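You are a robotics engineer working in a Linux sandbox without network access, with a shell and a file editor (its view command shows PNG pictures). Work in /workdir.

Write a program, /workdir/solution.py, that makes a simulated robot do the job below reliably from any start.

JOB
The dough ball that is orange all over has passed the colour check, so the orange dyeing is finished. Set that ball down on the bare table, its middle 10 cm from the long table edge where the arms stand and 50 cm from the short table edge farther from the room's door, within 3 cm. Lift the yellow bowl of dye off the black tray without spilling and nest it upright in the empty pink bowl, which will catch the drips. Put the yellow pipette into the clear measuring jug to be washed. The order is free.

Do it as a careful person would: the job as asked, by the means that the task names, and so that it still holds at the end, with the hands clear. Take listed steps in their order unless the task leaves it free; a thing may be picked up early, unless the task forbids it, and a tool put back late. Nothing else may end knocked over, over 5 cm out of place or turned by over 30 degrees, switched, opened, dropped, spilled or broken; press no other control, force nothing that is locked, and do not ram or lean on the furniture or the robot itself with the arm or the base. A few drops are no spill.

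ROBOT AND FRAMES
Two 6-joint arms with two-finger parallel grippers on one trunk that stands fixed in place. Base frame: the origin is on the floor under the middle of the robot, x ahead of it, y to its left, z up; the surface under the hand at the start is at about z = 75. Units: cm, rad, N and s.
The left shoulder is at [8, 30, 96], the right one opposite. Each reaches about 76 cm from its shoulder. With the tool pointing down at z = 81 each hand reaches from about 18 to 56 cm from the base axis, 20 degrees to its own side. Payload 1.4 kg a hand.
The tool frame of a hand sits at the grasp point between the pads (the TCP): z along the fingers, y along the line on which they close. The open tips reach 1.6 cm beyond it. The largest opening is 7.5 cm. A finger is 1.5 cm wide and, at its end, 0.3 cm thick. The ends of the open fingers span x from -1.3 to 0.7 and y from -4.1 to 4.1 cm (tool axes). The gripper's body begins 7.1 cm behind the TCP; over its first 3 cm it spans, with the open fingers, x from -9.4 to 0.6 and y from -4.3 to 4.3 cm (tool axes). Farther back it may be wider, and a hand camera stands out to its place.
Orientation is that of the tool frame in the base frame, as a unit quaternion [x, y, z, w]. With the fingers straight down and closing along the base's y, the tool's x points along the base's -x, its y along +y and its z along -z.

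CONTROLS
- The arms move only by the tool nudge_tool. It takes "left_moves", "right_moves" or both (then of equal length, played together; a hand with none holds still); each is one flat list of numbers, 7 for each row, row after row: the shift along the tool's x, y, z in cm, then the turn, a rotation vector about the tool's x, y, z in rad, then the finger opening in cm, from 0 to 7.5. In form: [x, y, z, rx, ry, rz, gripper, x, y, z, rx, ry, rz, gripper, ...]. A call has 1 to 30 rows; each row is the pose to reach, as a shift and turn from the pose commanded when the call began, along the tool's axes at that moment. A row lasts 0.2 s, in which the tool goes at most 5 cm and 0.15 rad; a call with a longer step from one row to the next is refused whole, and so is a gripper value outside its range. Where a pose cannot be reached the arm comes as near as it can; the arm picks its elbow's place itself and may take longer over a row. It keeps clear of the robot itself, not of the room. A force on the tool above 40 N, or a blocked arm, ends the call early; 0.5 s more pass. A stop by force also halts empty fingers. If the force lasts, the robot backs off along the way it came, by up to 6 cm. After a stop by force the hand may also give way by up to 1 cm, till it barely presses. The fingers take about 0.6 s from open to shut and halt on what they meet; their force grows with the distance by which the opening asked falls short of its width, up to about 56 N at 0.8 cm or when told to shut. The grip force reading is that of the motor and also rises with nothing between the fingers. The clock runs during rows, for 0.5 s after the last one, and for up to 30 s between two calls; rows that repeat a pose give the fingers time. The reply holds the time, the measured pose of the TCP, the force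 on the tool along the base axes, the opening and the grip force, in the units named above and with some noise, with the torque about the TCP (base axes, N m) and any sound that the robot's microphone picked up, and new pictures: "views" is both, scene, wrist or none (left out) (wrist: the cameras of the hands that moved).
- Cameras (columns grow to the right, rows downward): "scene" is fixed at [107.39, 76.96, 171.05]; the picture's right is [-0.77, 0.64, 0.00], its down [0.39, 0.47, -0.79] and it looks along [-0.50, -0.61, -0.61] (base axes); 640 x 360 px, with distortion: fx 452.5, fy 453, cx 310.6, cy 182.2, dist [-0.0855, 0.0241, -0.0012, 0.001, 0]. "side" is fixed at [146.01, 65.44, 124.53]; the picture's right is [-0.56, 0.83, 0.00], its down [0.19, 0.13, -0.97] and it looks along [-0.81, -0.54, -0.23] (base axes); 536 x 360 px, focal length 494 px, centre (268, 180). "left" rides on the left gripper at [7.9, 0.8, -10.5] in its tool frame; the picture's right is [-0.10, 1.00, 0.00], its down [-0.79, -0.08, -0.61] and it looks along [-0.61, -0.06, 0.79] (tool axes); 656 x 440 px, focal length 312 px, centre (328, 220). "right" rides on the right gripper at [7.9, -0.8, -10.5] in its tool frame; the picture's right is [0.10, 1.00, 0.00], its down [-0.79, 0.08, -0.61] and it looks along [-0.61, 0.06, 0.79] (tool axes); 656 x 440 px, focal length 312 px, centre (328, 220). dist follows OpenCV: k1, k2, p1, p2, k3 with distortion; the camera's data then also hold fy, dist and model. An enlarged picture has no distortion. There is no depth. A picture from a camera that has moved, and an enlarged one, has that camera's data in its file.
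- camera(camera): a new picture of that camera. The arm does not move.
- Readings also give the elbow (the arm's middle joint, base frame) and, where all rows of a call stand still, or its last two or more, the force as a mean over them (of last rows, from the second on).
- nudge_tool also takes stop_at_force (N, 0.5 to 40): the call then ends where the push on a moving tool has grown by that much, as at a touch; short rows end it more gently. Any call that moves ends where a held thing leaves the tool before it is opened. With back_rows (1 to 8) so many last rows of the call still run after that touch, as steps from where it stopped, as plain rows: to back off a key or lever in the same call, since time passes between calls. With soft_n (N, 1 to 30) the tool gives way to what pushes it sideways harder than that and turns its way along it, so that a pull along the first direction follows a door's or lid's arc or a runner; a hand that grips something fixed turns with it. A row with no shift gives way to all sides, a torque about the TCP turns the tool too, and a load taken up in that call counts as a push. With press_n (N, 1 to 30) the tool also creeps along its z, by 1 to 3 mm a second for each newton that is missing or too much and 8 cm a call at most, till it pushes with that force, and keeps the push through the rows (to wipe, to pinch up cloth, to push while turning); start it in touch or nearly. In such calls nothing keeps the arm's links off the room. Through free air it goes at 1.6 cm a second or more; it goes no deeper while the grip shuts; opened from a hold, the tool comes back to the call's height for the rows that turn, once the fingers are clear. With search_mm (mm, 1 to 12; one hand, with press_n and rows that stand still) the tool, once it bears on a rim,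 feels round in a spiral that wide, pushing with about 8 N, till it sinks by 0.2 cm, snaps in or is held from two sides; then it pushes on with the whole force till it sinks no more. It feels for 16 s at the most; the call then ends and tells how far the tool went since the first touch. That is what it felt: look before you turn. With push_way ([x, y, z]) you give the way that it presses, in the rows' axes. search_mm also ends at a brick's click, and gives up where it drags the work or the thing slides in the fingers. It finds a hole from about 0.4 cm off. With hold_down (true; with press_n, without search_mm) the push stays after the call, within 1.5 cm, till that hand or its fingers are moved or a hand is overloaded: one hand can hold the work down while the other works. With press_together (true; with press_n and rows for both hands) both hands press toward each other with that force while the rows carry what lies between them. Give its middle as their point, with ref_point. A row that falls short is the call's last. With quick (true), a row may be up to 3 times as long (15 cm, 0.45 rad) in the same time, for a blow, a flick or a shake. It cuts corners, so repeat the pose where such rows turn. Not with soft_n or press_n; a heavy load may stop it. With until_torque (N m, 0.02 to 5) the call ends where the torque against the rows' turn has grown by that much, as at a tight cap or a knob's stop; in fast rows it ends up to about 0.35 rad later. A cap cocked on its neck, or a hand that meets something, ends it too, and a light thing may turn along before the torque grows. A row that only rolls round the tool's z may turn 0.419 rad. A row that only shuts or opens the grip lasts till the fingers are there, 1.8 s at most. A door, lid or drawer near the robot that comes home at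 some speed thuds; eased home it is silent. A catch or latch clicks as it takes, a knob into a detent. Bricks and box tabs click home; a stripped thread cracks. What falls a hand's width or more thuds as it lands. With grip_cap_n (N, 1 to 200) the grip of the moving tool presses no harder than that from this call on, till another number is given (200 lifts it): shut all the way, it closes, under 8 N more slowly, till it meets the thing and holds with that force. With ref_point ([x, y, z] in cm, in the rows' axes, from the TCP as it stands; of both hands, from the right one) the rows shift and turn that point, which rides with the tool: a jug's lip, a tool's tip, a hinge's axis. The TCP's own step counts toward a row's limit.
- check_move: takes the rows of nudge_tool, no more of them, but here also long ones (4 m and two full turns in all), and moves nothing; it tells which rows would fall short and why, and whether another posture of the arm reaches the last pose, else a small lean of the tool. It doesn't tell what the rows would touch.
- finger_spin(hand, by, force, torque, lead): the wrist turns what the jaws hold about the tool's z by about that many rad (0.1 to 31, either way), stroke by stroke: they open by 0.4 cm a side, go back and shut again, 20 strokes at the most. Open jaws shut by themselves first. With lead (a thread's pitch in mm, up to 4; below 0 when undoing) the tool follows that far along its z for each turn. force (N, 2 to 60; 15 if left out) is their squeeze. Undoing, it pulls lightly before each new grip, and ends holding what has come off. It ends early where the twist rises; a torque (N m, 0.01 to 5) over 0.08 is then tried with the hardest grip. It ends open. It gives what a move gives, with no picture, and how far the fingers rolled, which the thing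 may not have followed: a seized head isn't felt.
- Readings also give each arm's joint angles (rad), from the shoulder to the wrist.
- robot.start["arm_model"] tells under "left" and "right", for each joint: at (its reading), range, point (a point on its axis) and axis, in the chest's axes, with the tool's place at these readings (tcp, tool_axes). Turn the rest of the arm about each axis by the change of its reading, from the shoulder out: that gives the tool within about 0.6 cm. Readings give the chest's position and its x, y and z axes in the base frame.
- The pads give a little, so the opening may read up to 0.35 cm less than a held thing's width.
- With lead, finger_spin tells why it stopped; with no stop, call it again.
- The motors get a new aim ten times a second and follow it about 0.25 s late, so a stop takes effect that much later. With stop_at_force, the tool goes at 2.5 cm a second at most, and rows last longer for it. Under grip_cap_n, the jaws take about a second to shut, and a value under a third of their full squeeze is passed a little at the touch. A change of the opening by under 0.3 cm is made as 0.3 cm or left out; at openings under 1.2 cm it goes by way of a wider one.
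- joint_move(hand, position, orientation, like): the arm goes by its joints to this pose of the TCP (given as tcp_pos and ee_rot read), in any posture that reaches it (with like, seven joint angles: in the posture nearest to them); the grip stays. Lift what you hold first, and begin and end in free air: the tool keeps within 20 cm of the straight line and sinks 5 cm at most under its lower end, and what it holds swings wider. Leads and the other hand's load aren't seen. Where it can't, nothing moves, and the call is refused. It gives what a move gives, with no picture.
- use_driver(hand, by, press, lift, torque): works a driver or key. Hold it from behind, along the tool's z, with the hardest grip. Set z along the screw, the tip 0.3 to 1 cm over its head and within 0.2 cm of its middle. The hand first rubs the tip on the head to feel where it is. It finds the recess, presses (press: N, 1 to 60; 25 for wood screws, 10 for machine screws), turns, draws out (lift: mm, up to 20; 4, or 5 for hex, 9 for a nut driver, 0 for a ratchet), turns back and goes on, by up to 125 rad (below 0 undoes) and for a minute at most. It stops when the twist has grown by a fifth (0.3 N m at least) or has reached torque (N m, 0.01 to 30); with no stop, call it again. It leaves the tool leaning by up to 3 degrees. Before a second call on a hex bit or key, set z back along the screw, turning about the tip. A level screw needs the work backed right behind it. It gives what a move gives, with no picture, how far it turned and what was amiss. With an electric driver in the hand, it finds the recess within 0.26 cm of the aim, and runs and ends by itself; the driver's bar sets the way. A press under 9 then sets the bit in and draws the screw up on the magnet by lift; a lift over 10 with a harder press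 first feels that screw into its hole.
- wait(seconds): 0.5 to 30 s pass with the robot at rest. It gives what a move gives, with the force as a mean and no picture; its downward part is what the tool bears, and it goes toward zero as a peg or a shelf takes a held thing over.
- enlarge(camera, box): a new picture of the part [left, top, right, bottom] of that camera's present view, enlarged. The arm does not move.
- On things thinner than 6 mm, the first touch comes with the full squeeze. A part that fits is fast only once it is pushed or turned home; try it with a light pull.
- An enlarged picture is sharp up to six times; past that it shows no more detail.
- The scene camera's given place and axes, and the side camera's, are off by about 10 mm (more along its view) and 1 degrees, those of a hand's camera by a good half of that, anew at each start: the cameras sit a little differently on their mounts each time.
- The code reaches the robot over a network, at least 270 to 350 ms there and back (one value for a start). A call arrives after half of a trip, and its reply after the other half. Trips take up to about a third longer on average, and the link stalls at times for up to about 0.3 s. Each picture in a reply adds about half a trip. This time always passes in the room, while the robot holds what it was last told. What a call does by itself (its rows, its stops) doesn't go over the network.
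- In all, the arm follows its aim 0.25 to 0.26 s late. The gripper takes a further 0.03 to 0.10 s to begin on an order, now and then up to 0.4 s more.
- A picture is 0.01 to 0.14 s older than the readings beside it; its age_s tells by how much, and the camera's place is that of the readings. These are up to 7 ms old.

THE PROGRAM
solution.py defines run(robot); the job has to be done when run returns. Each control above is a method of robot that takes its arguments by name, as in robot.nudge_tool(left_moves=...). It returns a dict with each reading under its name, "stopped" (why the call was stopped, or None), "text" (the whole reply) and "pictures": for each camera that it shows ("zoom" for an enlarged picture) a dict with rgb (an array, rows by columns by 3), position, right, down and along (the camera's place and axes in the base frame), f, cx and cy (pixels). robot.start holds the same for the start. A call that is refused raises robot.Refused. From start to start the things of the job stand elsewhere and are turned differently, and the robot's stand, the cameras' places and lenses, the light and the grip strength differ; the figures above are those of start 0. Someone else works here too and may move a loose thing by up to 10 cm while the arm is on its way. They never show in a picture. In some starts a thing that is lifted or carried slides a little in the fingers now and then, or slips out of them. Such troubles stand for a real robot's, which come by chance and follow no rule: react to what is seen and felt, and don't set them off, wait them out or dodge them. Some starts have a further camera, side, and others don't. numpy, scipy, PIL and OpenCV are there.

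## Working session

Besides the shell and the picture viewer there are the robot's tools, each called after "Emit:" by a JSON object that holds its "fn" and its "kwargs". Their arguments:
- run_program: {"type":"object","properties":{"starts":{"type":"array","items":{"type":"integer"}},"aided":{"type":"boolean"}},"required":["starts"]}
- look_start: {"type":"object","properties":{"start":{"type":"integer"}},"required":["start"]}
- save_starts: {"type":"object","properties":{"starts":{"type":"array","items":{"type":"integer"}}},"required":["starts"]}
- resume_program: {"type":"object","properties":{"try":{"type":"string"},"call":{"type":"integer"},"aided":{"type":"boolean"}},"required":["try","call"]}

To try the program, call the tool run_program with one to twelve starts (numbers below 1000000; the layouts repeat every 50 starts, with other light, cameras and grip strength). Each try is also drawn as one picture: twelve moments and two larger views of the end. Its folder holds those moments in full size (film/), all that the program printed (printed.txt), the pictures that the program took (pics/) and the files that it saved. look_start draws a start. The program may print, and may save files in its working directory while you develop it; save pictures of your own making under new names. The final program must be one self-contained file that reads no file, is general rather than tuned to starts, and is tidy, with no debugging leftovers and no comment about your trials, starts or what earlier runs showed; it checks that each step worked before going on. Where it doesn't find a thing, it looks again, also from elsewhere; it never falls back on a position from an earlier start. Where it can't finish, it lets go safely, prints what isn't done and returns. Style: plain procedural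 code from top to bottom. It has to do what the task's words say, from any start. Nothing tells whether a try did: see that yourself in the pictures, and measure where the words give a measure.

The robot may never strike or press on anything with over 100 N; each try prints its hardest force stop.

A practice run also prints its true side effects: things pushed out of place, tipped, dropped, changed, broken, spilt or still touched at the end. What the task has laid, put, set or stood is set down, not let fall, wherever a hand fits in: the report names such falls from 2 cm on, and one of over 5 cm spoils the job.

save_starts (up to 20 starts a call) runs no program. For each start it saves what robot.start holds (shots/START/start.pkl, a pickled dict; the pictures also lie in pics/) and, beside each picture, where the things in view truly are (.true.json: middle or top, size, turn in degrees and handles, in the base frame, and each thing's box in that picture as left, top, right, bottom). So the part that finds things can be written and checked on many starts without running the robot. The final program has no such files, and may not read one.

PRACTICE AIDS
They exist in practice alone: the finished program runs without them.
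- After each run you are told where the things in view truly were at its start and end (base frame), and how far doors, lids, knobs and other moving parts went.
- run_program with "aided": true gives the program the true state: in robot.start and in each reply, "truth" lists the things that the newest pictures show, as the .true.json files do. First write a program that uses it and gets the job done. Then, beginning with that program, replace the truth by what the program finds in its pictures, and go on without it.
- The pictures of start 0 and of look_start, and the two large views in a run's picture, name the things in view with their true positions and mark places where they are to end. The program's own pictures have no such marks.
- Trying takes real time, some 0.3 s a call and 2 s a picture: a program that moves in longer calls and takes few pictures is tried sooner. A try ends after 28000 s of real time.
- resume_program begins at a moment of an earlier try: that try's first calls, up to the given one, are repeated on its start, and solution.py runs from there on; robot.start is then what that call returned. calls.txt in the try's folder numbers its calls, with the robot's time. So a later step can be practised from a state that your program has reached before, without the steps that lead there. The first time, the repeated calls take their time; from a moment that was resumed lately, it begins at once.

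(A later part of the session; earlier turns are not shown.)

```bash
cd /workdir; cat src/40_plan.py src/45_look.py
```

```text
# ---------------------------------------------------------------- planning

LEAST_EASE, ENOUGH_EASE = 0.6, 2.0
HOVER, FAR_LOOK = 7.0, 9.0
NEAR_LOOK = {"ball": 4.2, "pipette": 4.2, "yellow": 5.6}
PIPETTE_OPENING, BOWL_OPENING = 3.0, 3.0
PINCH_DEPTH = 3.5


def obstacles(w, *left_out):
    """All that stands on the table, but for the named things."""
    return cKDTree(np.vstack([w.clutter] + [outline_of(name, thing) for name, thing in w.things.items()
                                            if name not in left_out]))


def table_spots(w, step):
    """A grid over the part of the table that lies before the robot."""
    inward, along = combinations(np.arange(4.0, 24.0, step), np.arange(-36.0, 36.0, step))
    return w.table.corner + inward[:, None] * w.table.inward + (along - dot(w.table.corner, w.table.along))[:, None] * w.table.along


def options(**columns):
    return SimpleNamespace(**columns)


def ball_grasps(arm, middle):
    swerve, tilt = combinations(np.arange(-60, 61, 10), np.arange(10, 51, 5))
    frame = tool_frame(heading_to(arm.hand, middle) + swerve, tilt)
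    return options(tcp=middle - frame @ [-0.3, 0.0, 0.3], frame=frame, opening=WIDE,
                   cost=0.012 * tilt + 0.003 * abs(swerve))


def bowl_grasps(arm, middle):
    """Deep pinches of the near rim, the fingers along the wall and the middle of their pads square on it."""
    swerve, extra, lean, roll = combinations(np.arange(-90, 91, 15), [0, 4, 8, 12], np.arange(-40, 41, 10), [-90, 90])
    heading = heading_to(arm.hand, middle) + swerve
    frame = tool_frame(heading, BOWL_SLOPE + extra, roll) @ turn([0, 1, 0], lean)
    rim = middle + BOWL_HEIGHT * UP - (BOWL_RIM - 0.2) * level(heading)
    pads = rim + PINCH_DEPTH / 2 * tool_frame(heading, BOWL_SLOPE)[..., 2]
    return options(tcp=pads - frame @ [-0.3, 0.0, 1.6 - PINCH_DEPTH / 2], frame=frame, opening=BOWL_OPENING,
                   cost=0.05 * extra + 0.012 * abs(lean) + 0.001 * abs(swerve))


def dipped(frame, angle):
    """The tool's axes, tipped so that the far side of the bowl in its pinch goes down by this angle."""
    return turn(unit(np.cross(UP, frame[2, 1] * frame[:, 1])), angle) @ frame


def levelled(arm):
    """The tool's axes, nearest to its present ones, with which the held bowl is upright."""
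    frame = tool_pose(arm)[1]
    return righting(frame @ arm.held.up) @ frame


def stem_poses(hand, point, heading, tilt, lean):
    """Fingertips on the table astride the stem, tilted along it toward the heading and leaning across it."""
    frame = turn(UP, heading) @ turn([1, 0, 0], lean) @ tool_frame(180, -tilt)
    tips = placed(hand_outline(hand, 0.8)[:6], np.zeros((len(frame), 3)), frame)
    return at_height(point - frame @ [-0.4, 0.0, 1.2], -tips[..., 2].min(axis=1)), frame


def carrying_grasps(arm, pipette):
    """Grasps of the pipette's stem near its balance point."""
    flip, tilt, lean = combinations([0, 180], np.arange(-50, 31, 5), [-10, -5, 0, 5, 10])
    tcp, frame = stem_poses(arm.hand, pipette.middle, pipette.heading + flip, tilt, lean)
    return options(tcp=tcp, frame=frame, opening=PIPETTE_OPENING, cost=(tilt / 45) ** 2 + 0.05 * abs(lean))


def hanging_grasps(arm, middle, heading, tilt, lean):
    """Grasps near the pipette's thin end, from which the bulb hangs down once the hand is tilted."""
    tcp, frame = stem_poses(arm.hand, middle - 3.6 * level(heading), heading, tilt, lean)
    return options(tcp=tcp, frame=frame, opening=PIPETTE_OPENING, cost=0.04 * (35 - tilt) + 0.05 * abs(lean))


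def way_back(frame):
    """The direction in which the hand comes to a thing and leaves it."""
    return unit(UP - frame[..., 2])


def grasp_ease(arm, grasps, things):
    """The ease of each grasp and of the ways to and from it; a grasp like a failed one counts less."""
    poses = [(grasps.tcp + way, grasps.frame) for way in (0.0, HOVER * UP, FAR_LOOK * way_back(grasps.frame))]
    ease = np.minimum(ease_of(arm, poses, grasps.opening, things), ENOUGH_EASE)
    for tcp, frame in arm.failed:
        ease -= 0.4 * ((apart(grasps.tcp, tcp) < 2.0) & (angle_between(frame, grasps.frame) < 12))
    return ease


def plan_transfer(w, arm, name, grasps, places, things):
    """The best pair of a grasp and a place for this arm, or None if no pair will do."""
    thing, spin = w.things[name], turn(UP, places.turn)
    take, plan = grasp_ease(arm, grasps, things), None
    for i in np.argsort(grasps.cost - take):
        if take[i] < LEAST_EASE or plan and take[i] - grasps.cost[i] - places.cost.min() < plan.score + 0.1:
            continue
        puts = options(tcp=places.middle + spin @ (grasps.tcp[i] - thing.middle), frame=spin @ grasps.frame[i],
                       opening=grasps.opening)
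        ease = np.minimum(grasp_ease(arm, puts, things), take[i])
        score = ease - grasps.cost[i] - places.cost
        j = np.argmax(np.where(ease < LEAST_EASE, -np.inf, score))
        if ease[j] >= LEAST_EASE and (plan is None or score[j] > plan.score):
            plan = SimpleNamespace(arm=arm, thing=thing, tcp=grasps.tcp[i], frame=grasps.frame[i], score=score[j],
                                   opening=grasps.opening, place=places.middle[j], turn=places.turn[j])
    return plan


def round_places(middles, cost=0.0):
    """Places for a round thing, which may be set down turned any way."""
    middles = np.atleast_2d(middles)
    index, angle = combinations(np.arange(len(middles)), np.arange(-90, 91, 15))
    index = index.astype(int)
    return options(middle=middles[index], turn=angle, cost=np.resize(cost, len(middles))[index] + 0.002 * abs(angle))


def plan_ball(w):
    """Straight to the ball's place if an arm reaches both with ease, else to a free spot nearer to that place."""
    ball, things = w.things["ball"], obstacles(w, "ball")
    goal = at_height(w.target, 0.93 * BALL_RADIUS)
    spots = at_height(table_spots(w, 3.0), 0.93 * BALL_RADIUS)
    spots = spots[(gap_to(things, at_height(spots, 1.0)[:, None]) > 3.9) & (inside_edge(w, spots) > 6)]
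    spots = spots[apart(spots, goal) < apart(ball.middle, goal) - 8]
    cost = np.maximum(0.04 * np.max([apart(spots, arm_base(hand)) for hand in SIDE], axis=0) - 1.0, 1.0)
    best = np.argsort(cost)[:12]
    places = round_places(np.vstack([goal, spots[best]]), np.append(0.0, cost[best]))
    return best_of(plan_transfer(w, arm, "ball", ball_grasps(arm, ball.middle), places, things) for arm in w.arms)


def plan_bowl(w):
    places = round_places(w.things["pink"].middle + NESTED_RISE * UP)
    things = obstacles(w, "yellow", "pink")
    return best_of(plan_transfer(w, arm, "yellow", bowl_grasps(arm, w.things["yellow"].middle), places, things)
                   for arm in w.arms)


def plan_nesting(w, arm):
    """The turn of the hand, as near as may be to its present one, with which the held bowl goes into the pink one."""
    angle = np.arange(-120, 121, 5.0)
    frame = turn(UP, angle) @ levelled(arm)
    tcp = at_height(w.things["pink"].middle, NESTED_RISE) - frame @ arm.held.middle
    ease = grasp_ease(arm, options(tcp=tcp, frame=frame, opening=BOWL_OPENING), obstacles(w, "pink"))
    return frame[np.argmax(ease - 0.004 * abs(angle))] if ease.max() > 0.3 else None


def plan_insertion(w, arm, end, axis):
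    """How to stand a held pipette in the jug, given its lower end and its axis in tool axes."""
    jug, things = w.things["jug"].middle, obstacles(w, "pipette")
    swerve, tilt, ahead, short = combinations(np.arange(-20, 21, 10), np.arange(25, 76, 5), np.arange(-4, 3.1), [0, 0.7, 1.4, 2.5])
    heading = heading_to(arm.hand, jug) + swerve
    frame = tool_frame(heading, tilt)
    low = at_height(jug + ahead[:, None] * level(heading), 0.6 + short)
    tcp = low - frame @ end
    ease = ease_of(arm, [(tcp, frame)], 2.4, things)
    wall = np.minimum(JUG_RIM - apart(low - PIPETTE_LENGTH * frame @ axis, jug), JUG_FOOT - abs(ahead)) - 0.6
    ease = np.minimum(ease, wall)
    score = np.minimum(ease, 1.8) - 0.3 * short - 0.002 * abs(swerve) + 0.5 * (frame @ axis)[:, 2]
    for i in np.argsort(-score)[:60]:
        frames = tool_frame(heading[i], tilt[i] + np.arange(0, 46, 5))
        above = at_height(jug + min(ahead[i], 0) / 2 * level(heading[i]), JUG_HEIGHT + 2.5) - frames @ end
        for k in np.flatnonzero((reach_margin(arm, above, frames) > 0.5) & (ease[i] > LEAST_EASE)):
            way = [np.array(part) for part in zip(*path(arm, (above[k], frames[k]), (tcp[i], frame[i]), 12.0))]
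            if room(arm, *way, 2.4, things).min() > ease[i] - 0.3 and reach_margin(arm, *way).min() > 0:
                return SimpleNamespace(above=(above[k], frames[k]), inside=(tcp[i], frame[i]), score=score[i])
    return None


def plan_washing(w, arm):
    """A grasp of the pipette with which this arm can stand it in the jug."""
    pipette = w.things["pipette"]
    tilt, lean = combinations([25, 30, 35], [-10, -5, 0, 5, 10])
    grasps = hanging_grasps(arm, pipette.middle, np.full(len(tilt), pipette.heading), tilt, lean)
    ease = grasp_ease(arm, grasps, obstacles(w, "pipette"))
    i = np.argmax(np.where(ease < 1.0, -np.inf, ease - grasps.cost))
    axis = level(pipette.heading)
    end = (pipette.middle + PIPETTE_LENGTH / 2 * axis - grasps.tcp[i]) @ grasps.frame[i]
    if ease[i] < 1.0 or plan_insertion(w, arm, end, axis @ grasps.frame[i]) is None:
        return None
    return SimpleNamespace(arm=arm, thing=pipette, tcp=grasps.tcp[i], frame=grasps.frame[i],
                           opening=grasps.opening, end=end, axis=axis @ grasps.frame[i])


def plan_relaying(w, washer):
    """How to lay the pipette where the washing arm can take it the right way."""
    pipette, things = w.things["pipette"], obstacles(w, "pipette")
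    spots = table_spots(w, 2.0)
    index, heading = combinations(np.arange(len(spots)), np.arange(0, 360, 10))
    middle = at_height(spots[index.astype(int)], pipette.middle[2] - TABLE_Z)
    body = middle[:, None] + np.linspace(-0.5, 0.5, 9)[:, None] * PIPETTE_LENGTH * level(heading)[:, None]
    free = np.minimum(gap_to(things, body) - 1.0, inside_edge(w, body).min(axis=1))
    middle, heading, free = middle[free > 1.2], heading[free > 1.2], free[free > 1.2]
    ease = grasp_ease(washer, hanging_grasps(washer, middle, heading, np.full(len(heading), 25.0), 0 * heading), things)
    cost = 0.02 * apart(middle, pipette.middle) - 0.5 * np.minimum(free, 3.0) - ease
    good = [i for i in np.argsort(cost) if ease[i] > 1.5][:150]
    if not good:
        return None
    places = options(middle=middle[good], turn=wrapped(heading[good] - pipette.heading), cost=cost[good])
    return best_of(plan_transfer(w, arm, "pipette", carrying_grasps(arm, pipette), places, things) for arm in w.arms)


# ---------------------------------------------------------------- looking around

NAMES = ("jug", "yellow", "pink", "ball", "pipette")
VANTAGES = {"left": [(10, 27, 25, 8), (-30, 32, 27, 10), (-22, 44, 25, 15), (5, 42, 25, 15)],
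            "right": [(0, 27, 27, 8), (35, 32, 27, 10), (25, 44, 25, 15), (-5, 42, 25, 15),
                      (-45, 42, 25, 15), (-35, 28, 25, 10)]}
NEAR, AFAR = 14.0, 34.0


def survey(w):
    """Look over the table with both hands, calibrate on it, and find its edges and all that is on it."""
    views = []
    for arm in w.arms:
        rise(arm, 9.0, 10.0)
    for swerve in (0, -10):
        for arm in w.arms:
            for heading, *rest in VANTAGES[arm.hand]:
                move(arm, *lookout(arm.hand, heading + swerve, *rest), 14.0)
                views.append(look(arm))
            move(arm, *resting_pose(arm), 14.0)
            own = [view for view in views if view.arm is arm]
            calibrate_mount(arm, own)
            calibrate_colours(arm, own)
        views = [developed(view) for view in views]
        for reach in (10.0, 1.5):
            calibrate_joints(w.arms, views, reach)
        w.table = find_table(views)
        for name in NAMES:
            thing = find_jug(views) if name == "jug" else best_of([find(w, view, name) for view in views])
            if thing:
                w.things[name] = thing
        if w.table and len(w.things) == len(NAMES):
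            break
    if w.table:
        w.target = w.table.corner + FROM_LONG_EDGE * w.table.inward + FROM_SHORT_EDGE * w.table.along
        w.clutter = find_clutter(w, views)


def see(w, arm, name, view=None):
    """Note where the named thing shows, and whatever else has been moved; tell whether that thing shows."""
    view = view or look(arm)
    for holder in w.arms:
        if holder.held:
            tcp, frame = tool_pose(holder)
            view.hidden |= grown(filled(view, project(view, tcp + holder.held.outline @ frame.T)), 8)
    shows = False
    for other in NAMES:
        thing = find(w, view, other) if other == name or other in w.things else None
        if thing and (other == name or thing.score > 0.6 and 2.5 < apart(thing.middle, w.things[other].middle) < 13):
            w.things[other] = thing
            shows |= other == name
    return shows


def by_nearness(w, point):
    return sorted(w.arms, key=lambda arm: apart(point, arm_base(arm.hand)))


def other_arm(w, arm):
    return next(other for other in w.arms if other is not arm)


def make_way(w, arm):
    """Get the other arm out of this one's way."""
    park(other_arm(w, arm), obstacles(w))


def face(w, arm, point, standoff):
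    """Bring a hand's camera to bear on a point, the hand about this far short of it."""
    distance = apart(point, arm_base(arm.hand))
    out = np.clip(distance - standoff, 24.0, 48.0)
    extra = np.clip(distance - out - NEAR, 0.0, 25.0)
    pose = lookout(arm.hand, heading_to(arm.hand, point), out, 21 + 0.25 * extra, 12 + 0.6 * extra)
    if not arm.held:
        arm.opening = WIDE
    travel(arm, *pose, obstacles(w), 10.0 if arm.held else 14.0)


def watch(w, busy, name):
    """Look at a thing with the arm that is not busy with it, from a safe distance."""
    arm = other_arm(w, busy)
    face(w, arm, w.things[name].middle, AFAR)
    return see(w, arm, name)


def look_for(w, name):
    """Look for a thing where it last was, with either hand, and then all over the table."""
    for arm in by_nearness(w, w.things[name].middle) if name in w.things else []:
        make_way(w, arm)
        face(w, arm, w.things[name].middle, NEAR)
        if see(w, arm, name):
            return True
    for arm in w.arms:
        make_way(w, arm)
        arm.opening = WIDE
        for vantage in VANTAGES[arm.hand]:
            travel(arm, *lookout(arm.hand, *vantage), obstacles(w))
            if see(w, arm, name):
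                return True
    return False
```

```bash
cd /workdir; cat src/30b.py; cat src/90_dev.py; cat tools/build.sh tools/multi.sh tools/exp.sh exps/multi.py exps/vC.py exps/rest.py
```

```text
# ---------------------------------------------------------------- finding things

DIRECTIONS = level(np.arange(0, 360, 2.0))[:, :2]


def new_thing(middle, heading=0.0, up=UP, **more):
    """A thing's place: the middle of the ball or the pipette, the foot's middle of a vessel."""
    return SimpleNamespace(middle=middle, heading=heading, up=up, **more)


def ring(middle, radius, height):
    return middle + radius * level(np.arange(0, 360, 35 / radius)) + height * UP


def outline_of(name, thing):
    """Points on a thing's surface."""
    if name == "ball":
        return np.vstack([ring(thing.middle, BALL_RADIUS * np.cos(a), 0.95 * BALL_RADIUS * np.sin(a))
                          for a in np.linspace(-1.4, 1.4, 11)])
    if name == "pipette":
        return thing.middle + np.linspace(-0.5, 0.5, 25)[:, None] * PIPETTE_LENGTH * level(thing.heading)
    if name == "jug":
        wall = [ring(thing.middle, JUG_FOOT + s * (JUG_RIM - JUG_FOOT), s * JUG_HEIGHT) for s in np.linspace(0, 1, 16)]
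        return np.vstack(wall + [ring(thing.middle, JUG_RIM + 1.2, JUG_HEIGHT - 0.3)])
    rim = BOWL_RIM if name == "yellow" else PINK_RIM
    return thing.middle + np.vstack([ring(0.0, share * rim, height) for height, share in BOWL_PROFILE]) @ righting(thing.up)


def colour_mask(view, name):
    """Where the view shows the colours of the ball or of a bowl, but not their dim reflections."""
    hue, saturation, value = np.moveaxis(view.hsv, -1, 0)
    chroma = saturation * value
    if name == "ball":
        return coloured(view, (20, 46), (0.55, 1.1), 0.0) & (chroma > 0.13) & ((hue - 22) / 10 + (saturation - 0.62) / 0.25 > 0.9)
    if name == "yellow":
        wall = coloured(view, (37, 65), (0.42, 1.1), 0.0) & (chroma > 0.13)
        wall &= chroma > 0.33 * np.percentile(np.append(chroma[wall], 0.0), 90)
        dye, overlit = coloured(view, (-5, 20), (0.8, 1.1), 0.25), coloured(view, (50, 68), (0.25, 1.1), 0.95)
        return wall | dye | overlit
    return coloured(view, (-50, 7), (0.14, 0.7), 0.25)


def border_of(blob, hidden):
    """The blob's outer edge, where neither the picture's frame nor something nearer cuts it off."""
    edge = np.vstack(cv2.findContours(blob.astype(np.uint8), cv2.RETR_EXTERNAL, cv2.CHAIN_APPROX_NONE)[0])[:, 0]
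    edge = edge[shrunk(np.pad(~hidden[1:-1, 1:-1], 1), 3)[edge[:, 1], edge[:, 0]]]
    return edge[::len(edge) // 150 + 1].astype(float)


def cleaned(mask, hidden):
    return shrunk(grown(grown(shrunk(mask, 1), 1), 2), 2) & ~hidden


def fit_round(view, name, mask, hidden, guess, spread):
    """Fit the ball's or a bowl's silhouette to the mask near a guess; spread is (sideways, up, tilt)."""
    pixels_per_cm = view.f / np.linalg.norm(guess - view.position)
    shape = outline_of(name, new_thing(np.zeros(3)))
    expected = filled(view, project(view, guess + shape))
    parts = [part for part in blobs(mask, 40) if np.sum(expected & part) > 0.3 * min(part.sum(), expected.sum())]
    parts = [part for part in parts if part.sum() > 0.1 * parts[0].sum()]
    border = border_of(np.any(parts, axis=0), hidden) if parts else []
    if len(border) < 25:
        return None
    scale = np.array([spread[0], spread[0], spread[1], np.radians(spread[2]), np.radians(spread[2]), 0.0,
                      0.05 if name == "ball" else 0.01])

    def outline(x):
        return guess + (x * scale)[:3] + Rotation.from_rotvec((x * scale)[3:6]).apply(shape * (1 + (x * scale)[6]))

    def beyond(x):
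        return border @ DIRECTIONS.T - (project(view, outline(x)) @ DIRECTIONS.T).max(axis=0)

    def misses(x, slack):
        miss = beyond(x).max(axis=1) / (slack * pixels_per_cm)
        return np.concatenate([x, np.where(miss > 0, 8, -5) * np.sqrt(np.log1p(miss ** 2) / len(miss))])

    x = np.zeros(7)
    for slack in (0.6, 0.25, 0.12):
        x = least_squares(misses, x + 0.01, args=(slack,), max_nfev=15).x
    close = np.abs(beyond(x).max(axis=1)) < max(2.0, 0.2 * pixels_per_cm)
    silhouette = filled(view, project(view, outline(x)))
    cover = len(set(beyond(x)[close].argmax(axis=1) // 10)) / 18
    fill = np.sum(mask & silhouette) / (np.sum(silhouette & ~hidden) + 1)
    if name == "ball" and np.mean(mask[grown(silhouette, 0.8 * pixels_per_cm) & ~silhouette]) > 0.3:
        return None
    return new_thing(guess + (x * scale)[:3], up=Rotation.from_rotvec((x * scale)[3:6]).apply(UP),
                     cover=cover, fill=fill, score=cover * fill)


def find_round(view, name, hidden, height):
    """The ball or bowl, at about this height, whose silhouette its colours fill best."""
    mask, rise = cleaned(colour_mask(view, name), hidden), 0.0 if name == "ball" else BOWL_HEIGHT / 2
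    guesses = [on_plane(view, np.mean(np.nonzero(blob), axis=1)[::-1], height + rise) - rise * UP
               for blob in blobs(mask, 150)[:4]]
    found = [fit_round(view, name, mask, hidden, guess, (8.0, 0.25, 0.5)) for guess in guesses
             if apart(guess, view.position) < 2.0 * (view.position[2] - TABLE_Z)]
    return best_of(thing for thing in found if thing and thing.cover > 0.4 and thing.fill > 0.55)


def best_of(candidates):
    return max(filter(None, candidates), key=lambda candidate: candidate.score, default=None)


def find_pipette(view, hidden, last=None):
    """The lying pipette: its outline is slid over each thin yellow streak, both ways round."""
    hue, saturation, value = np.moveaxis(view.hsv, -1, 0)
    yellow = np.clip((hue - 33) / 5, -1, 1)
    yellow[(hue > 66) | (saturation < 0.35) | (value < 0.15)] = -1
    yellow[hidden] = 0
    s, across = combinations(np.linspace(-0.49, 0.49, 50) * PIPETTE_LENGTH, np.arange(-1.2, 1.3, 0.15))
    radius = np.interp(s, [-7.4, -3.0, 3.0, 3.9, 7.0, 7.4], [0.12, 0.32, 0.36, 0.62, 0.62, 0.3])
    body, beside = abs(across) <= radius, abs(across) > 1.1
    s, across, body = s[body | beside], across[body | beside], body[body | beside]

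    def best_near(middle, heading, shifts, slides, turns):
        shift, slide, swing = combinations(shifts, slides, turns)
        ahead, aside = level(heading + swing), level(heading + swing + 90)
        middles = middle + shift[:, None] * ahead + slide[:, None] * aside
        points = middles[:, None] + s[:, None] * ahead[:, None] + across[:, None] * aside[:, None]
        seen = np.nan_to_num(sample(view, yellow, points + 0.025 * s[:, None] * UP))
        score = (seen[:, body].sum(axis=1) - 3 * seen[:, ~body].clip(0, 1).sum(axis=1)) / body.sum()
        if last:
            score -= 0.01 * apart(middles, last.middle).clip(0, 2) + 0.02 * (abs(wrapped(heading + swing - last.heading)) > 90)
        i = np.argmax(score)
        return new_thing(middles[i], wrapped(heading + swing[i]), score=score[i], shown=np.mean(seen[i, body] != 0))

    found = []
    for blob in blobs(grown(shrunk(yellow > 0, 1), 3), 200)[:6]:
        points = on_plane(view, np.argwhere(blob & (yellow > 0))[:, ::-1], RESTING_HEIGHT["pipette"])
        middle = points.mean(axis=0)
        if apart(middle, view.position) > 2.0 * (view.position[2] - TABLE_Z):
            continue
        heading = bearing(np.linalg.svd(points - middle, full_matrices=False)[2][0])
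        for way in (heading, heading + 180):
            fit = best_near(middle, way, np.arange(-7, 7.1, 0.5), [-0.2, 0, 0.2], [-3, 0, 3])
            found.append(best_near(fit.middle, fit.heading, np.arange(-1, 1.1, 0.2), np.arange(-0.3, 0.31, 0.06), np.arange(-3, 3.1, 0.6)))
    return best_of(fit for fit in found if fit.score > 0.25 and fit.score > 0.5 * fit.shown)


def jug_scores(view, middles):
    """How well the milky outline of a jug at each of these places stands out against the wood."""
    milky = coloured(view, (0, 361), (-1, 0.36), 0.25).astype(np.float32)
    wood = coloured(view, (8, 34), (0.46, 0.85), 0.12).astype(np.float32)
    flare, above = (JUG_RIM - JUG_FOOT) / JUG_HEIGHT, view.position[2] - TABLE_Z
    half = np.degrees(np.arccos(np.clip((JUG_FOOT + flare * above) / apart(middles, view.position), 0, 1)))
    round_foot = np.concatenate([-np.ones(12), np.linspace(-1, 1, 20), np.ones(12)])
    height = np.concatenate([np.linspace(10, 0.5, 12), np.zeros(20), np.linspace(0.5, 10, 12)])
    outward = level(bearing(view.position - middles)[:, None] + half[:, None] * round_foot)
    wall = middles[:, None] + (JUG_FOOT + flare * height)[:, None] * outward + height[:, None] * UP

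    def seen(image, margin):
        return np.nan_to_num(sample(view, cv2.GaussianBlur(image * ~view.hidden, (0, 0), 1.5), wall + margin * outward))

    score = seen(milky, -0.4) * seen(wood, 0.4) - 0.5 * seen(wood, -0.8) - seen(wood, -2.5)
    return score.mean(axis=1) * (half > 30)


def find_jug(views):
    middles = plan_grid(0.6, 0.0).reshape(-1, 3)
    middles = middles[np.min([apart(middles, view.position) for view in views], axis=0) < 58]
    for _ in range(2):
        scores = np.array([jug_scores(view, middles) for view in views])
        i = np.argmax(scores.sum(axis=0))
        jug = new_thing(middles[i], score=scores[:, i].max())
        middles = middles[i] + 0.1 * np.transpose(combinations(np.arange(-6, 7), np.arange(-6, 7), [0]))
    return jug if jug.score > 0.3 else None


def in_jug(view, jug):
    """Whether a long yellow streak shows inside the jug's silhouette."""
    inside = filled(view, project(view, np.vstack([ring(jug.middle, JUG_FOOT, 0), ring(jug.middle, JUG_RIM, JUG_HEIGHT)])))
    streaks = blobs(grown(inside & ~view.hidden & shrunk(coloured(view, (30, 70), (0.2, 1.1), 0.15), 1), 4), 100)
    sides = [sorted(cv2.minAreaRect(np.argwhere(streak).astype(np.float32))[1]) for streak in streaks]
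    cm = np.linalg.norm(view.position - jug.middle - JUG_HEIGHT / 2 * UP) / view.f
    return any(length * cm > 4.0 and length > 2.5 * width for width, length in sides)


def in_pink(view, bowl):
    """Whether a pink wall shows below this bowl's rim, in place of its own."""
    pink = new_thing(at_height(bowl.middle, 0.0))
    rims = np.vstack([ring(pink.middle, PINK_RIM, BOWL_HEIGHT), ring(bowl.middle, BOWL_RIM, BOWL_HEIGHT)])
    wall = filled(view, project(view, outline_of("pink", pink))) & ~filled(view, project(view, rims)) & ~view.hidden
    return wall.sum() > 200 and colour_mask(view, "pink")[wall].mean() > 0.3 + colour_mask(view, "yellow")[wall].mean()


def track(view, name, hidden, guess, spread):
    """The ball or bowl close to where it is expected, even if much of it is hidden; or None."""
    thing = fit_round(view, name, cleaned(colour_mask(view, name), hidden), hidden, guess, spread)
    return thing if thing and thing.cover > 0.2 and thing.fill > 0.25 else None


def find(w, view, name):
    """A thing that stands or lies on the table or the tray, as this view shows it; or None."""
    hidden, last = view.hidden, w.things.get(name)
    if name == "jug":
        return find_jug([view])
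    if name != "yellow" and "yellow" in w.things:
        hidden = hidden | grown(filled(view, project(view, outline_of("yellow", w.things["yellow"]))), 6)
    if name == "pipette":
        if "jug" in w.things:
            hidden = hidden | filled(view, project(view, outline_of("jug", w.things["jug"])))
        thing = find_pipette(view, hidden, last)
    else:
        thing = best_of([find_round(view, name, hidden, RESTING_HEIGHT[name]),
                         last and track(view, name, hidden, last.middle, (0.5, 0.2, 0.5))])
    return thing if thing and min(apart(thing.middle, arm_base(hand)) for hand in SIDE) < 80 and abs(thing.middle[1]) < 62 else None


def inside_edge(w, points):
    return dot(points - w.table.corner, w.table.inward)


def find_clutter(w, views):
    """Points on everything else: the tray's rim, what no view sees past, and crumbs on the table."""
    step, dark, foreign, shade = 0.4, [], [], []
    for view in views:
        wood, value = wooden(view), view.hsv[..., 2]
        named = np.any([grown(filled(view, project(view, outline_of(name, thing))), 14 if name == "pipette" else 6)
                        for name, thing in w.things.items()], axis=0)
        black = value < 0.5 * np.percentile(value[wood], 70) if wood.any() else ~wood
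        dark.append(black & (view.hsv[..., 1] < 0.55))
        foreign.append(np.where(named | view.hidden, np.nan, grown(shrunk(~wood & ~black, 3), 4)))
        shade.append(np.where(named, np.nan, value / (cv2.morphologyEx(value, cv2.MORPH_CLOSE, disc(9)) + 1e-3)))

    def on_table(points):
        return (inside_edge(w, points) > 1.5) & (dot(points - w.table.corner, w.table.along) > 1.5)

    grid, share = mosaic(views, dark, step, TRAY_HEIGHT - 1.0)
    tray = np.zeros(share.shape, np.uint8)
    for blob in blobs(grown(shrunk(on_table(grid) & (share > 0.5), 1), 1), 500)[:1]:
        cv2.fillConvexPoly(tray, cv2.convexHull(cv2.findNonZero(blob.astype(np.uint8))), 1)
    top = np.interp(step * cv2.distanceTransform(tray, cv2.DIST_L2, 5), [0, step, 1.2, 2.2, TRAY_BORDER],
                    [0, TRAY_HEIGHT - 0.7, TRAY_HEIGHT, TRAY_HEIGHT, 0])
    for height in (1.8, 2.6, 3.4, 4.2):
        seen = np.array([sample(view, mask, at_height(grid, height)) for view, mask in zip(views, foreign)])
        solid = on_table(grid) & ~(seen < 0.5).any(axis=0) & ((seen > 0.5).sum(axis=0) > 1)
        top[solid] = np.maximum(top[solid], height)
    walls = [at_height(grid[(top > height) & ~shrunk(top > height, 1)], height) for height in (1.0, 2.0, 3.0, 4.0)]

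    fine, light = mosaic(views, shade, step / 2, 0.3)
    bare = on_table(fine) & ~grown(cv2.resize(tray, light.shape[::-1]) > 0, 8)
    crumbs = at_height(fine[grown(bare & (light < 0.74), 1)], 0.6)
    return np.vstack([at_height(grid[top > 0], top[top > 0]), crumbs, *walls])
# ---------------------------------------------------------------- development wrapper
import pickle, sys, time, traceback
SPY = None
class Spy:
    def __init__(s, robot):
        s.r = robot; s.start = robot.start; s.Refused = robot.Refused; s.n = 0; s.keep = []; s.log = open('log.txt', 'w'); s.t = {}; s.w = None
        pickle.dump(dict(robot.start), open('start.pkl', 'wb')); s.note(robot.start)
    def say(s, *a):
        s.log.write(' '.join(str(np.round(x, 2)) if isinstance(x, (np.ndarray, float)) else str(x) for x in a) + '\n'); s.log.flush()
    def note(s, r):
        for t in r.get('truth', []):
            n = t['name']; c = np.array(t['centre'], float)
            if n == 'plastic bowl': n = 'yellow' if t['size'][0] > 11.75 else 'pink'
            if n not in ('yellow', 'pink', 'all-orange dough ball', 'yellow pipette', 'measuring jug') or c[1] > 55: continue
            if n not in s.t or np.linalg.norm(s.t[n] - c) > 0.25: s.say('      TRUE', n, c, t.get('yaw'), t.get('tilt') or ''); s.t[n] = c
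    def __getattr__(s, name):
        def call(**kw):
            chain = '>'.join(f.name for f in traceback.extract_stack()[:-1] if f.filename.endswith('solution.py') and f.name not in ('run', 'send', 'follow', 'g', 'guarded', 'carry_out', '<listcomp>', 'look', 'spied_follow'))
            r = getattr(s.r, name)(**kw); s.n += 1
            hand = 'left' if 'left_moves' in kw or kw.get('camera') == 'left' else 'right'
            if name == 'nudge_tool':
                rows = np.reshape(kw[hand + '_moves'], (-1, 7)); P, R = read_pose(r, hand); q, D = joints_of(hand, P, R)
                extra = [l for l in r['text'].split('\n') if not l.startswith(('time', 'left_', 'right_', 'chest', 'left joints', 'right joints', 'stopped'))]
                s.say(s.n, r['time'], hand[0], chain, len(rows), P.round(1), 'D%.1f' % D, 't%.0f' % np.degrees(np.arccos(-R[2, 2])), 'r%.0f' % q[5], 'F', np.round(r[hand + '_force']).astype(int), 'gap', r[hand + '_finger_gap'], r[hand + '_grasp_force'], r['stopped'] or '', extra or '')
            else: s.say(s.n, r.get('time'), name, kw.get('camera'), chain)
            s.note(r)
            if r.get('pictures'):
                arm = [a for a in s.w.arms if a.hand == hand][0]
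                s.keep.append(dict({k: v for k, v in r.items() if k != 'pictures'}, n=s.n, chain=chain, play=arm.play.copy(), things={k: (v.middle, v.heading) for k, v in s.w.things.items()}, held=arm.held and vars(arm.held).copy(), pictures={c: {k: v for k, v in p.items() if k != 'rgb'} for c, p in r['pictures'].items()}))
            return r
        return call
_run, _follow = run, follow
def spied_follow(arm, poses, touching=False):
    _follow(arm, poses, touching); P, R = tool_pose(arm)
    if np.linalg.norm(P - poses[-1][0]) > 0.35 or touching: SPY.say('         miss', (P - poses[-1][0]).round(1), '%.1f' % angle_between(R, poses[-1][1]), 'sag', arm.sag[:3].round(1))
follow = spied_follow
_settle = settle
def settle(arm, tcp, frame, *a):
    _settle(arm, tcp, frame, *a); P, R = tool_pose(arm); SPY.say('         settled', (P - tcp).round(2), '%.1f' % angle_between(R, frame), 'at', P)
def _brief(p):
    if not isinstance(p, SimpleNamespace): return p if not isinstance(p, np.ndarray) else 'frame'
    return ' '.join('%s=%s' % (k, v.hand if k == 'arm' else np.round(v, 2)) for k, v in vars(p).items() if k in ('arm', 'tcp', 'score', 'place', 'turn', 'middle', 'cover', 'fill') or k == 'heading' and v)
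def _spy_on(name):
    f = globals()[name]
    def g(*a, **k):
        if name == 'survey': SPY.w = a[0]
        w = SPY.w; t = time.process_time(); before = dict(w.things); p = f(*a, **k)
        if name == 'survey':
            SPY.say('   SURVEY %.0fs' % (time.process_time() - t), w.table and w.target, *[x.error.round(1) for x in w.arms])
            pickle.dump(([(x.mount, x.error, x.balance, x.shift) for x in w.arms], w.table, w.clutter), open('survey.pkl', 'wb'))
        elif name == 'see': SPY.say('   SEE', a[2], p) if not p else None
        elif name == 'look_past_bowl': SPY.say('   HELD', a[1].held.middle, 'foot', tool_pose(a[1])[0] + tool_pose(a[1])[1] @ a[1].held.middle, 'tilt', np.degrees(tool_pose(a[1])[1] @ a[1].held.up)[:2])
        else: SPY.say('   ' + name.upper(), _brief(p))
        if name in ('survey', 'see', 'bowl_done'):
            for n, v in w.things.items():
                if before.get(n) is not v: SPY.say('   SEEN' if name != 'see' or n == a[2] else '   MOVED', n, _brief(v))
        return p
    globals()[name] = g
for _n in ('plan_ball', 'plan_bowl', 'plan_washing', 'plan_relaying', 'plan_insertion', 'plan_nesting', 'survey', 'see', 'in_jug', 'look_past_bowl', 'pipette_done', 'ball_done', 'bowl_done'): _spy_on(_n)
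STEPS = [(a, b, globals()[c.__name__]) for a, b, c in STEPS]
def _checkpoint(name):
    f = globals()[name]
    def g(w, *a):
        keep = w.robot
        w.robot = None
        for arm in w.arms: arm.robot = None
        start = {k: v for k, v in keep.start.items() if k != 'pictures'}
        start['pictures'] = {c: {k: v for k, v in p.items() if k != 'rgb'} for c, p in keep.start['pictures'].items()}
        pickle.dump((w, a, start, SPY.n), open('cp_%s_%d.pkl' % (name, SPY.n), 'wb'))
        w.robot = keep
        for arm in w.arms: arm.robot = keep
        return f(w, *a)
    globals()[name] = g
for _n in ('let_bowl_in', 'nest_bowl', 'handle_bowl', 'handle_ball', 'handle_pipette'): _checkpoint(_n)
STEPS = [(a, globals()[b.__name__], c) for a, b, c in STEPS]
STATE = None
def run(robot):
    global SPY
    np.set_printoptions(suppress=True); SPY = Spy(robot)
    try:
        if not STATE: return _run(SPY)
        import base64, zlib
        now = robot.start.get('time') or robot.wait(seconds=0.5)['time'] - 0.8; key = min(STATE[1], key=lambda t: abs(t - now))
        w, a, SPY.start, SPY.n = pickle.loads(zlib.decompress(base64.b64decode(STATE[1][key]))); w.robot = SPY; SPY.w = w
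        for arm in w.arms: arm.robot = SPY
        SPY.say('   PLAN_BOWL resumed')
        guarded(w, lambda w: globals()[STATE[0]](w, *a), None)
        if STATE[2]:
            for words, handle, done in STEPS: print(words, not carry_out(w, handle, done))
    finally: pickle.dump(SPY.keep, open('log.pkl', 'wb'))
#!/bin/sh
cd /workdir/src
PARTS="00_head.py 10_kin.py 20_move.py 30a.py 30b.py 40_plan.py 45_look.py 50_job.py"
[ "$1" = dev ] && PARTS="$PARTS 90_dev.py"
python3 - $PARTS <<'PY'
import sys
open('/workdir/solution.py','w').write('\n\n\n'.join(open(f).read().strip('\n') for f in sys.argv[1:])+'\n')
PY
python3 -m py_compile ../solution.py && wc -l ../solution.py
#!/bin/sh
/workdir/tools/build.sh dev >/dev/null; cat /workdir/exps/multi.py /workdir/exps/v$1.py >> /workdir/solution.py; python3 -m py_compile /workdir/solution.py
#!/bin/sh
# usage: exp.sh snippet.py checkpoint RUN... ; resume build with an override snippet appended
S=$1; C=$2; shift; shift
python3 /workdir/tools/resume.py $C 0 "$@"
cat $S >> /workdir/solution.py

TRIALS = 6
def truth_pair():
    out = {}
    for t in SPY.last.get('truth', []):
        if t['name'] == 'plastic bowl' and t['centre'][1] < 55: out['Y' if t['size'][0] > 11.75 else 'P'] = (np.array(t['centre'], float), t['yaw'], t.get('tilt', 0))
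    return out
_note = Spy.note
def note(s, r):
    s.last = r; _note(s, r)
Spy.note = note
def seat(w, arm, upright, most=14, shift=0.068, margin=0.3):
    inward = unit(upright[2, 1] * upright[:, 1] * FLAT)
    for dip in range(most + 1):
        tcp, frame = over_pink(w, arm, dipped(upright, dip), NESTED_RISE + RISE_PER_DIP * dip)
        tcp -= shift * dip * inward
        lack = TABLE_Z + BOWL_HEIGHT + margin - (tcp + hand_outline(arm.hand, arm.held.gap)[:6] @ frame.T)[:, 2].min()
        if lack <= 0:
            break
    move(arm, tcp + max(lack, 0.0) * UP, frame, 2.0, touching=True)
    arm.held, arm.sag = None, np.zeros(6)
    w.things["yellow"] = new_thing(at_height(w.things["pink"].middle, NESTED_RISE))
    return dip, lack, inward
def let_bowl_in(w, arm, upright):
    T0 = truth_pair()
    dip, lack, inward = SEAT(w, arm, upright)
    T1 = truth_pair()
    RELEASE(w, arm)
    back_off(arm, "yellow")
    T2 = truth_pair()
    side = np.cross(UP, inward); ax = lambda v: '%.1f %.1f' % (v @ inward, v @ side)
    try: SPY.say('TRIAL dip %d lack %.1f' % (dip, lack), 'off', ax(T1['Y'][0] - T1['P'][0]), 'z %.1f t %d Pt %d' % (T1['Y'][0][2], T1['Y'][2], T1['P'][2]), 'pre', ax(T1['P'][0] - T0['P'][0]), 'shift', ax(T2['P'][0] - T1['P'][0]), 'yaw %.0f' % wrapped(T2['P'][1] - T0['P'][1]), 'end %.1f %d' % (T2['Y'][0][2], T2['Y'][2]))
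    except KeyError: SPY.say('TRIAL unseen')
def unnest(w, home):
    global PINCH_DEPTH
    arm = w.arms[0]; keep, PINCH_DEPTH = PINCH_DEPTH, 1.35
    g = bowl_grasps(arm, at_height(w.things['yellow'].middle, NESTED_RISE)); PINCH_DEPTH = keep
    plan = plan_transfer(w, arm, 'yellow', g, round_places(home), obstacles(w, 'yellow', 'pink'))
    arm.opening = BOWL_OPENING
    travel(arm, plan.tcp + 4 * UP, plan.frame, obstacles(w)); settle(arm, plan.tcp, plan.frame, 3.0)
    if not grip(w, 'yellow', arm, plan.tcp, plan.frame): return False
    lift_bowl(arm)
    if truth_pair()['P'][0][2] > 78.5:
        SPY.say('TRIAL stuck'); P, R = arm.held.taken_at; move(arm, P - 0.3 * UP, R, 2.0, touching=True); relax(arm); note_let_go(w, arm); back_off(arm, 'yellow'); return False
    rise(arm, 4.0, 3.0); look_past_bowl(w, arm)
    frame = turn(UP, plan.turn) @ levelled(arm)
    set_down(w, arm, home - frame @ arm.held.middle, frame, 6.0)
    return True
def _run(robot):
    w = SimpleNamespace(robot=robot, arms=[new_arm(robot, hand) for hand in SIDE], things={}, table=None, clutter=None, ball_set_down=False, bowl_dropped=False)
    survey(w)
    carry_out(w, handle_ball, ball_done)
    home = w.things['yellow'].middle.copy()
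    for k in range(TRIALS):
        if not carry_out(w, handle_bowl, bowl_done) or w.bowl_dropped or k == TRIALS - 1: break
        if not guarded(w, lambda w: unnest(w, home), False): break
    SPY.say('TRIAL dropped' if w.bowl_dropped else 'TRIAL fin')
def SEAT(w, arm, upright):
    inward = unit(upright[2, 1] * upright[:, 1] * FLAT)
    for dip in range(15):
        tcp, frame = over_pink(w, arm, dipped(upright, dip), NESTED_RISE + RISE_PER_DIP * dip)
        tcp -= 0.068 * dip * inward
        lack = TABLE_Z + BOWL_HEIGHT + 0.3 - (tcp + hand_outline(arm.hand, arm.held.gap)[:6] @ frame.T)[:, 2].min()
        if lack <= 0:
            break
    move(arm, tcp, frame, 2.0, touching=True)
    move(arm, tcp - 0.3 * UP - 0.6 * arm.sag[:3], Rotation.from_rotvec(-0.6 * arm.sag[3:]).as_matrix() @ frame, 1.5, touching=True)
    arm.held, arm.sag = None, np.zeros(6)
    w.things["yellow"] = new_thing(at_height(w.things["pink"].middle, NESTED_RISE))
    w.dip = dip
    return dip, lack, inward
def RELEASE(w, arm):
    set_fingers(arm, 0.0, 4, grip_cap_n=4.0)
    set_fingers(arm, finger_gap(arm) + 0.15, 2)
    set_fingers(arm, 3.0, 3)
def SEAT(w, arm, upright):
    inward = unit(upright[2, 1] * upright[:, 1] * FLAT)
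    for dip in range(15):
        tcp, frame = over_pink(w, arm, dipped(upright, dip), NESTED_RISE + RISE_PER_DIP * dip)
        tcp -= 0.068 * dip * inward
        lack = TABLE_Z + BOWL_HEIGHT + 0.3 - (tcp + hand_outline(arm.hand, arm.held.gap)[:6] @ frame.T)[:, 2].min()
        if lack <= 0:
            break
    move(arm, tcp, frame, 2.0, touching=True)
    move(arm, tcp - 0.3 * UP - 0.6 * arm.sag[:3], Rotation.from_rotvec(-0.6 * arm.sag[3:]).as_matrix() @ frame, 1.5, touching=True)
    arm.held, arm.sag = None, np.zeros(6)
    w.things["yellow"] = new_thing(at_height(w.things["pink"].middle, NESTED_RISE))
    w.dip = dip
    return dip, lack, inward
```

```bash
cd /workdir; cat tools/rp.py tools/dev.py tools/bowl.py tools/summ.py tools/resume.py tools/pic.py; ls; ls tries 2>/dev/null | tail -30
```

```text
# replay of pictures of full runs (009+)
import sys; sys.path.insert(0,'/workdir/tools')
import dev
from dev import *
exec(compile(open('/workdir/src/45_look.py').read(),'45_look','exec'),dev.__dict__)
exec(compile(open('/workdir/src/50_job.py').read(),'50_job','exec'),dev.__dict__)
from dev import *
def world(run):
    w=load(run); A,w.table,w.clutter=pickle.load(open(f'/workdir/runs/{run}/survey.pkl','rb'))
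    for a,x in zip(w.arms,A): a.mount,a.error,a.balance,a.shift=x
    w.target=w.table.corner+FROM_LONG_EDGE*w.table.inward+FROM_SHORT_EDGE*w.table.along
    return w
def at(w,n):
    k=[i for i,x in enumerate(w.pics) if x[0]['n']==n][0]; v=mkview(w,k); r=w.pics[k][0]
    w.things={a:new_thing(*b) for a,b in r['things'].items()}
    for a in w.arms: a.held=None
    if r['held']: v.arm.held=SimpleNamespace(**r['held'])
    v.n=n
    return v
import sys,time; sys.path.insert(0,'/workdir/tools')
import lib, numpy as np, pickle, glob, os
from mont import mont
np.set_printoptions(precision=2,suppress=True,linewidth=220)
for f in ['00_head','10_kin','20_move']+sorted(os.path.basename(x)[:-3] for x in glob.glob('/workdir/src/30[a-z].py'))+['40_plan']: exec(compile(open(f'/workdir/src/{f}.py').read(),f,'exec'))
exec(open('/workdir/src/30_truth.py').read().split('SURVEY =')[0])
import re
def load(run):
    s=int(run.split('start')[1]); st=lib.start(s%50) if s%50<40 else lib.start(0); robot=SimpleNamespace(start=st)
    if os.path.exists(f'/workdir/runs/{run}/start.pkl'): robot.start=pickle.load(open(f'/workdir/runs/{run}/start.pkl','rb'))
    w=SimpleNamespace(arms=[new_arm(robot,h) for h in SIDE],things={},run=run); w.arm=dict(zip(SIDE,w.arms))
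    w.pics=[x for x in lib.runpics(run) if x[1] in SIDE]
    gaps={}; g={'l':7.5,'r':7.5}
    for l in open(f'/workdir/runs/{run}/log.txt'):
        m=re.match(r'(\d+) \S+ ([lr]) .* gap (\S+)',l)
        if m: g[m[2]]=float(m[3])
        m=re.match(r'(\d+) \S+ camera ([lr])',l)
        if m: gaps[int(m[1])]=g[m[2]]
    for r,c,p,f in w.pics: r['gap']=gaps[r['n']]
    T=sum((lib.truth(s%50,c) for c in ('scene','left','right')),[]) if s%50<40 else None
    w.true=SimpleNamespace(things={})
    if T: true_world(w.true,T)
    return w
def mkview(w,k):
    r,c,p,f=w.pics[k]; arm=w.arm[c]
    def pose(p):
        A=lambda p: Rotation.from_matrix(np.column_stack([p['right'],p['down'],p['along']])).as_matrix()
        st=arm.robot.start['pictures'][c]; t0,f0=read_pose(arm.robot.start,c); fr=A(p)@(f0.T@A(st)).T
        return np.array(p['position'])-fr@((st['position']-t0)@f0),fr
    t,fr=pose(p); prev=[x for x in w.pics[:k] if x[1]==c]; q0=joints_of(c,*(pose(prev[-1][2]) if prev else read_pose(arm.robot.start,c)))[0]
    arm.play=r.get('play',-np.clip(joints_of(c,t,fr)[0]-q0,-1,1)*np.array([.15,0,0,0,0,0]))
    arm.reply={c+'_finger_gap':r['gap'],c+'_tcp_pos':t,c+'_ee_rot':Rotation.from_matrix(fr).as_quat()}; v=view_of(arm,p); v.read=(t,fr)
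    v.name=f.split('/')[-3][4:]+'/'+f.split('/')[-1][:5]; v.chain=r['chain']; v.truth=true_things(r.get('truth',[])); v.all=r.get('truth',[]); return v
def calibrated(run,cache=True):
    w=load(run); w.views=[mkview(w,k) for k in range(len(w.pics)) if w.pics[k][0]['chain'].startswith('survey')]
    f=f'/workdir/runs/{run}/cal2.pkl'
    if cache and os.path.exists(f):
        A,V=pickle.load(open(f,'rb'))
        for a,x in zip(w.arms,A): a.mount,a.error,a.balance,a.shift=x
        for v,x in zip(w.views,V): aimed(developed(v),x)
        return w
    for a in w.arms: calibrate_mount(a,[v for v in w.views if v.arm is a]); calibrate_colours(a,[v for v in w.views if v.arm is a])
    for v in w.views: developed(v)
    for reach in (10,1.5): w.links=calibrate_joints(w.arms,w.views,reach)
    pickle.dump(([(a.mount,a.error,a.balance,a.shift) for a in w.arms],[joints_of(v.arm.hand,v.tcp-v.arm.shift,v.frame)[0]-v.joints-v.arm.error for v in w.views]),open(f,'wb'))
    return w
def rv(R): return np.degrees(Rotation.from_matrix(R).as_rotvec())
def bgr(v): return np.ascontiguousarray((v.rgb[...,::-1]*255).astype(np.uint8))
def dots(im,px,col=(0,255,0),r=1):
    for p in np.reshape(px,(-1,2)):
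        if np.all(np.abs(p)<3000): cv2.circle(im,(int(round(p[0])),int(round(p[1]))),r,col,-1)
RUNS=[os.path.basename(x) for x in sorted(glob.glob('/workdir/runs/00[78]_*'))]
import sys,re,glob,numpy as np
np.set_printoptions(precision=1,suppress=True,linewidth=200)
def vec(s): return np.array([float(x) for x in s.split()])
for d in sorted(x for a in sys.argv[1:] for x in glob.glob('/workdir/runs/%s*'%a)):
    on=False; T={}; out=[]; name=''
    for l in open(d+'/log.txt'):
        if 'PLAN_BOWL' in l: on=True
        m=re.match(r'\s+TRUE (yellow|pink) \[(.*?)\] (\S+) ?(\S*)',l)
        if m:
            c=vec(m[2]); old=T.get(m[1]); T[m[1]]=(c,float(m[3]))
            if on and old is not None:
                dy=(float(m[3])-old[1]+180)%360-180; dd=np.linalg.norm((c-old[0])[:2])
                out.append('%s(%s%s z%.1f%s)'%(m[1][0].upper(),'%.1f'%dd if dd<3 else '-',' y%+.0f'%dy if abs(dy)>3 else '',c[2],' t'+m[4] if m[4] else ''))
        m=re.match(r'\d+ \S+ l \S*?(\w+)>(\w+) \d+ .* t(\d+) r(\S+) F.* gap (\S+) (\S+)',l)
        if m and on and 'handle_bowl' in l:
            k={'grip':'G%s'%m[5] if float(m[6])>5 else None,'lift_bowl':'lift t%s r%s'%(m[3],m[4]),'nest_bowl':{'travel':'tr','move':'dn','set_fingers':'soft%s/%s'%(m[5],m[6])}.get(m[2]),'back_off':{'set_fingers':'open','move':'back'}.get(m[2]),'let_bowl_in':{'move':'mv','set_fingers':'f%s'%m[5]}.get(m[2]),'rise':'up'}.get(m[1])
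            if k: out.append('|'+k)
    print(d.split('/')[-1][:3]+'_'+d.split('start')[1],' '.join(out))
import sys,re,glob,numpy as np
np.set_printoptions(precision=1,suppress=True,linewidth=200)
def vec(s): return np.array([float(x) for x in s.split()])
NM={'all-orange dough ball':'ball','yellow pipette':'pipette','measuring jug':'jug'}
for d in sorted(glob.glob('/workdir/runs/%s_*'%sys.argv[1])):
    T={};T0={};errs={};out=[];sett=[];tilt=0;calls=0;fmax=0
    for l in open(d+'/log.txt'):
        m=re.match(r'\s+TRUE (.*?) \[(.*?)\] (\S+) ?(\S*)',l)
        if m:
            n=NM.get(m[1],m[1]); T[n]=vec(m[2]); T0.setdefault(n,T[n])
            if n=='jug': T[n]=T[n]-1.5*np.array([np.cos(np.radians(float(m[3]))),np.sin(np.radians(float(m[3]))),0])
            if n=='yellow' and m[4]: tilt=max(tilt,float(m[4]))
        m=re.match(r'\s+(SEEN|MOVED) (\w+) middle=\[(.*?)\]',l)
        if m and m[2] in T: errs.setdefault(m[2],[]).append(np.linalg.norm((vec(m[3])-T[m[2]])[:2]))
        if m and m[1]=='MOVED': out.append('MOVED '+m[2])
        m=re.match(r'\s+SURVEY (\S+) \[(.*?)\]',l)
        if m and 'ball' in T0: out.append('target%s'%(vec(m[2])-T0['ball']-[-13,-42,0])[:2])
        m=re.match(r'\s+settled \[(.*?)\]',l)
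        if m: sett.append(np.linalg.norm(vec(m[1])))
        m=re.match(r'\s+SEE (\w+) False',l)
        if m and not last.endswith('handle_bowl>look_past_bowl\n'): out.append('no-'+m[1])
        m=re.match(r'\s+PLAN_(\w+) (.*)',l)
        if m and m[1] in('BALL','BOWL','RELAYING','WASHING') : out.append(m[1][:4].lower()+':'+(m[2][4]+(re.search(r'score=(\S+)',m[2])[1] if 'score' in m[2] else '') if m[2].startswith('arm') else '-'))
        if m and m[1] in('NESTING','INSERTION') and m[2].strip()=='None': out.append('NO-'+m[1])
        if 'IN_JUG False' in l: out.append('not-in-jug')
        if 'stopped' in l: out.append('STOP(%s)'%l.split()[3].replace('handle_',''))
        if 'out of reach' in l: out.append('REACH')
        if 'grip>back_off>set_f' in l: out.append('MISSED')
        if re.match(r'\d',l): last=l
    print(d.split('/')[-1],' '.join(out),'| err',' '.join('%s%.1f'%(k[:3],max(v)) for k,v in errs.items()),'| settle %.2f'%max(sett+[0]),'tilt',tilt,'pink moved',(T['pink']-T0['pink'])[:2] if T else '','yz',T['yellow'][2] if T else '')
# usage: resume.py checkpoint-name finish(0/1) RUN... ; builds solution.py that goes on from that checkpoint of whichever run is resumed
import sys,glob,base64,os,re,pickle,zlib
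os.system('/workdir/tools/build.sh dev >/dev/null'); S={}
for run in sys.argv[3:]:
    f=sorted(glob.glob('/workdir/runs/%s/cp_%s_*.pkl'%(run,sys.argv[1])),key=lambda s:int(re.findall(r'\d+',s)[-1]))[0]
    w,a,st,n=pickle.load(open(f,'rb')); w.clutter=w.clutter.round(2)
    t=float([l.split()[1] for l in open('/workdir/runs/%s/calls.txt'%run) if l.split()[0]==str(n)][0])
    S[t]=base64.b64encode(zlib.compress(pickle.dumps((w,a,st,n)))); print(run,'call',n,t)
s=open('/workdir/solution.py').read().replace('STATE = None','STATE = (%r, %r, %r)'%(sys.argv[1],S,sys.argv[2]=='1'))
open('/workdir/solution.py','w').write(s); print(len(s))
import sys; sys.path.insert(0,'/workdir/tools')
import lib
from mont import mont
# usage: pic.py out cols scale run:n ...
ims=[];labs=[]
for a in sys.argv[4:]:
    run,ns=a.split(':'); P=lib.runpics(run)
    for n in ns.split(','):
        r,c,p,f=[x for x in P if x[0]['n']==int(n)][0]; ims.append(f); labs.append(run+':'+n+' '+r['chain'][-30:])
mont(ims,sys.argv[1],int(sys.argv[2]),float(sys.argv[3]),labs)
__pycache__
exps
old
out
pics
runs
shots
solution.py
src
start0
tools
```

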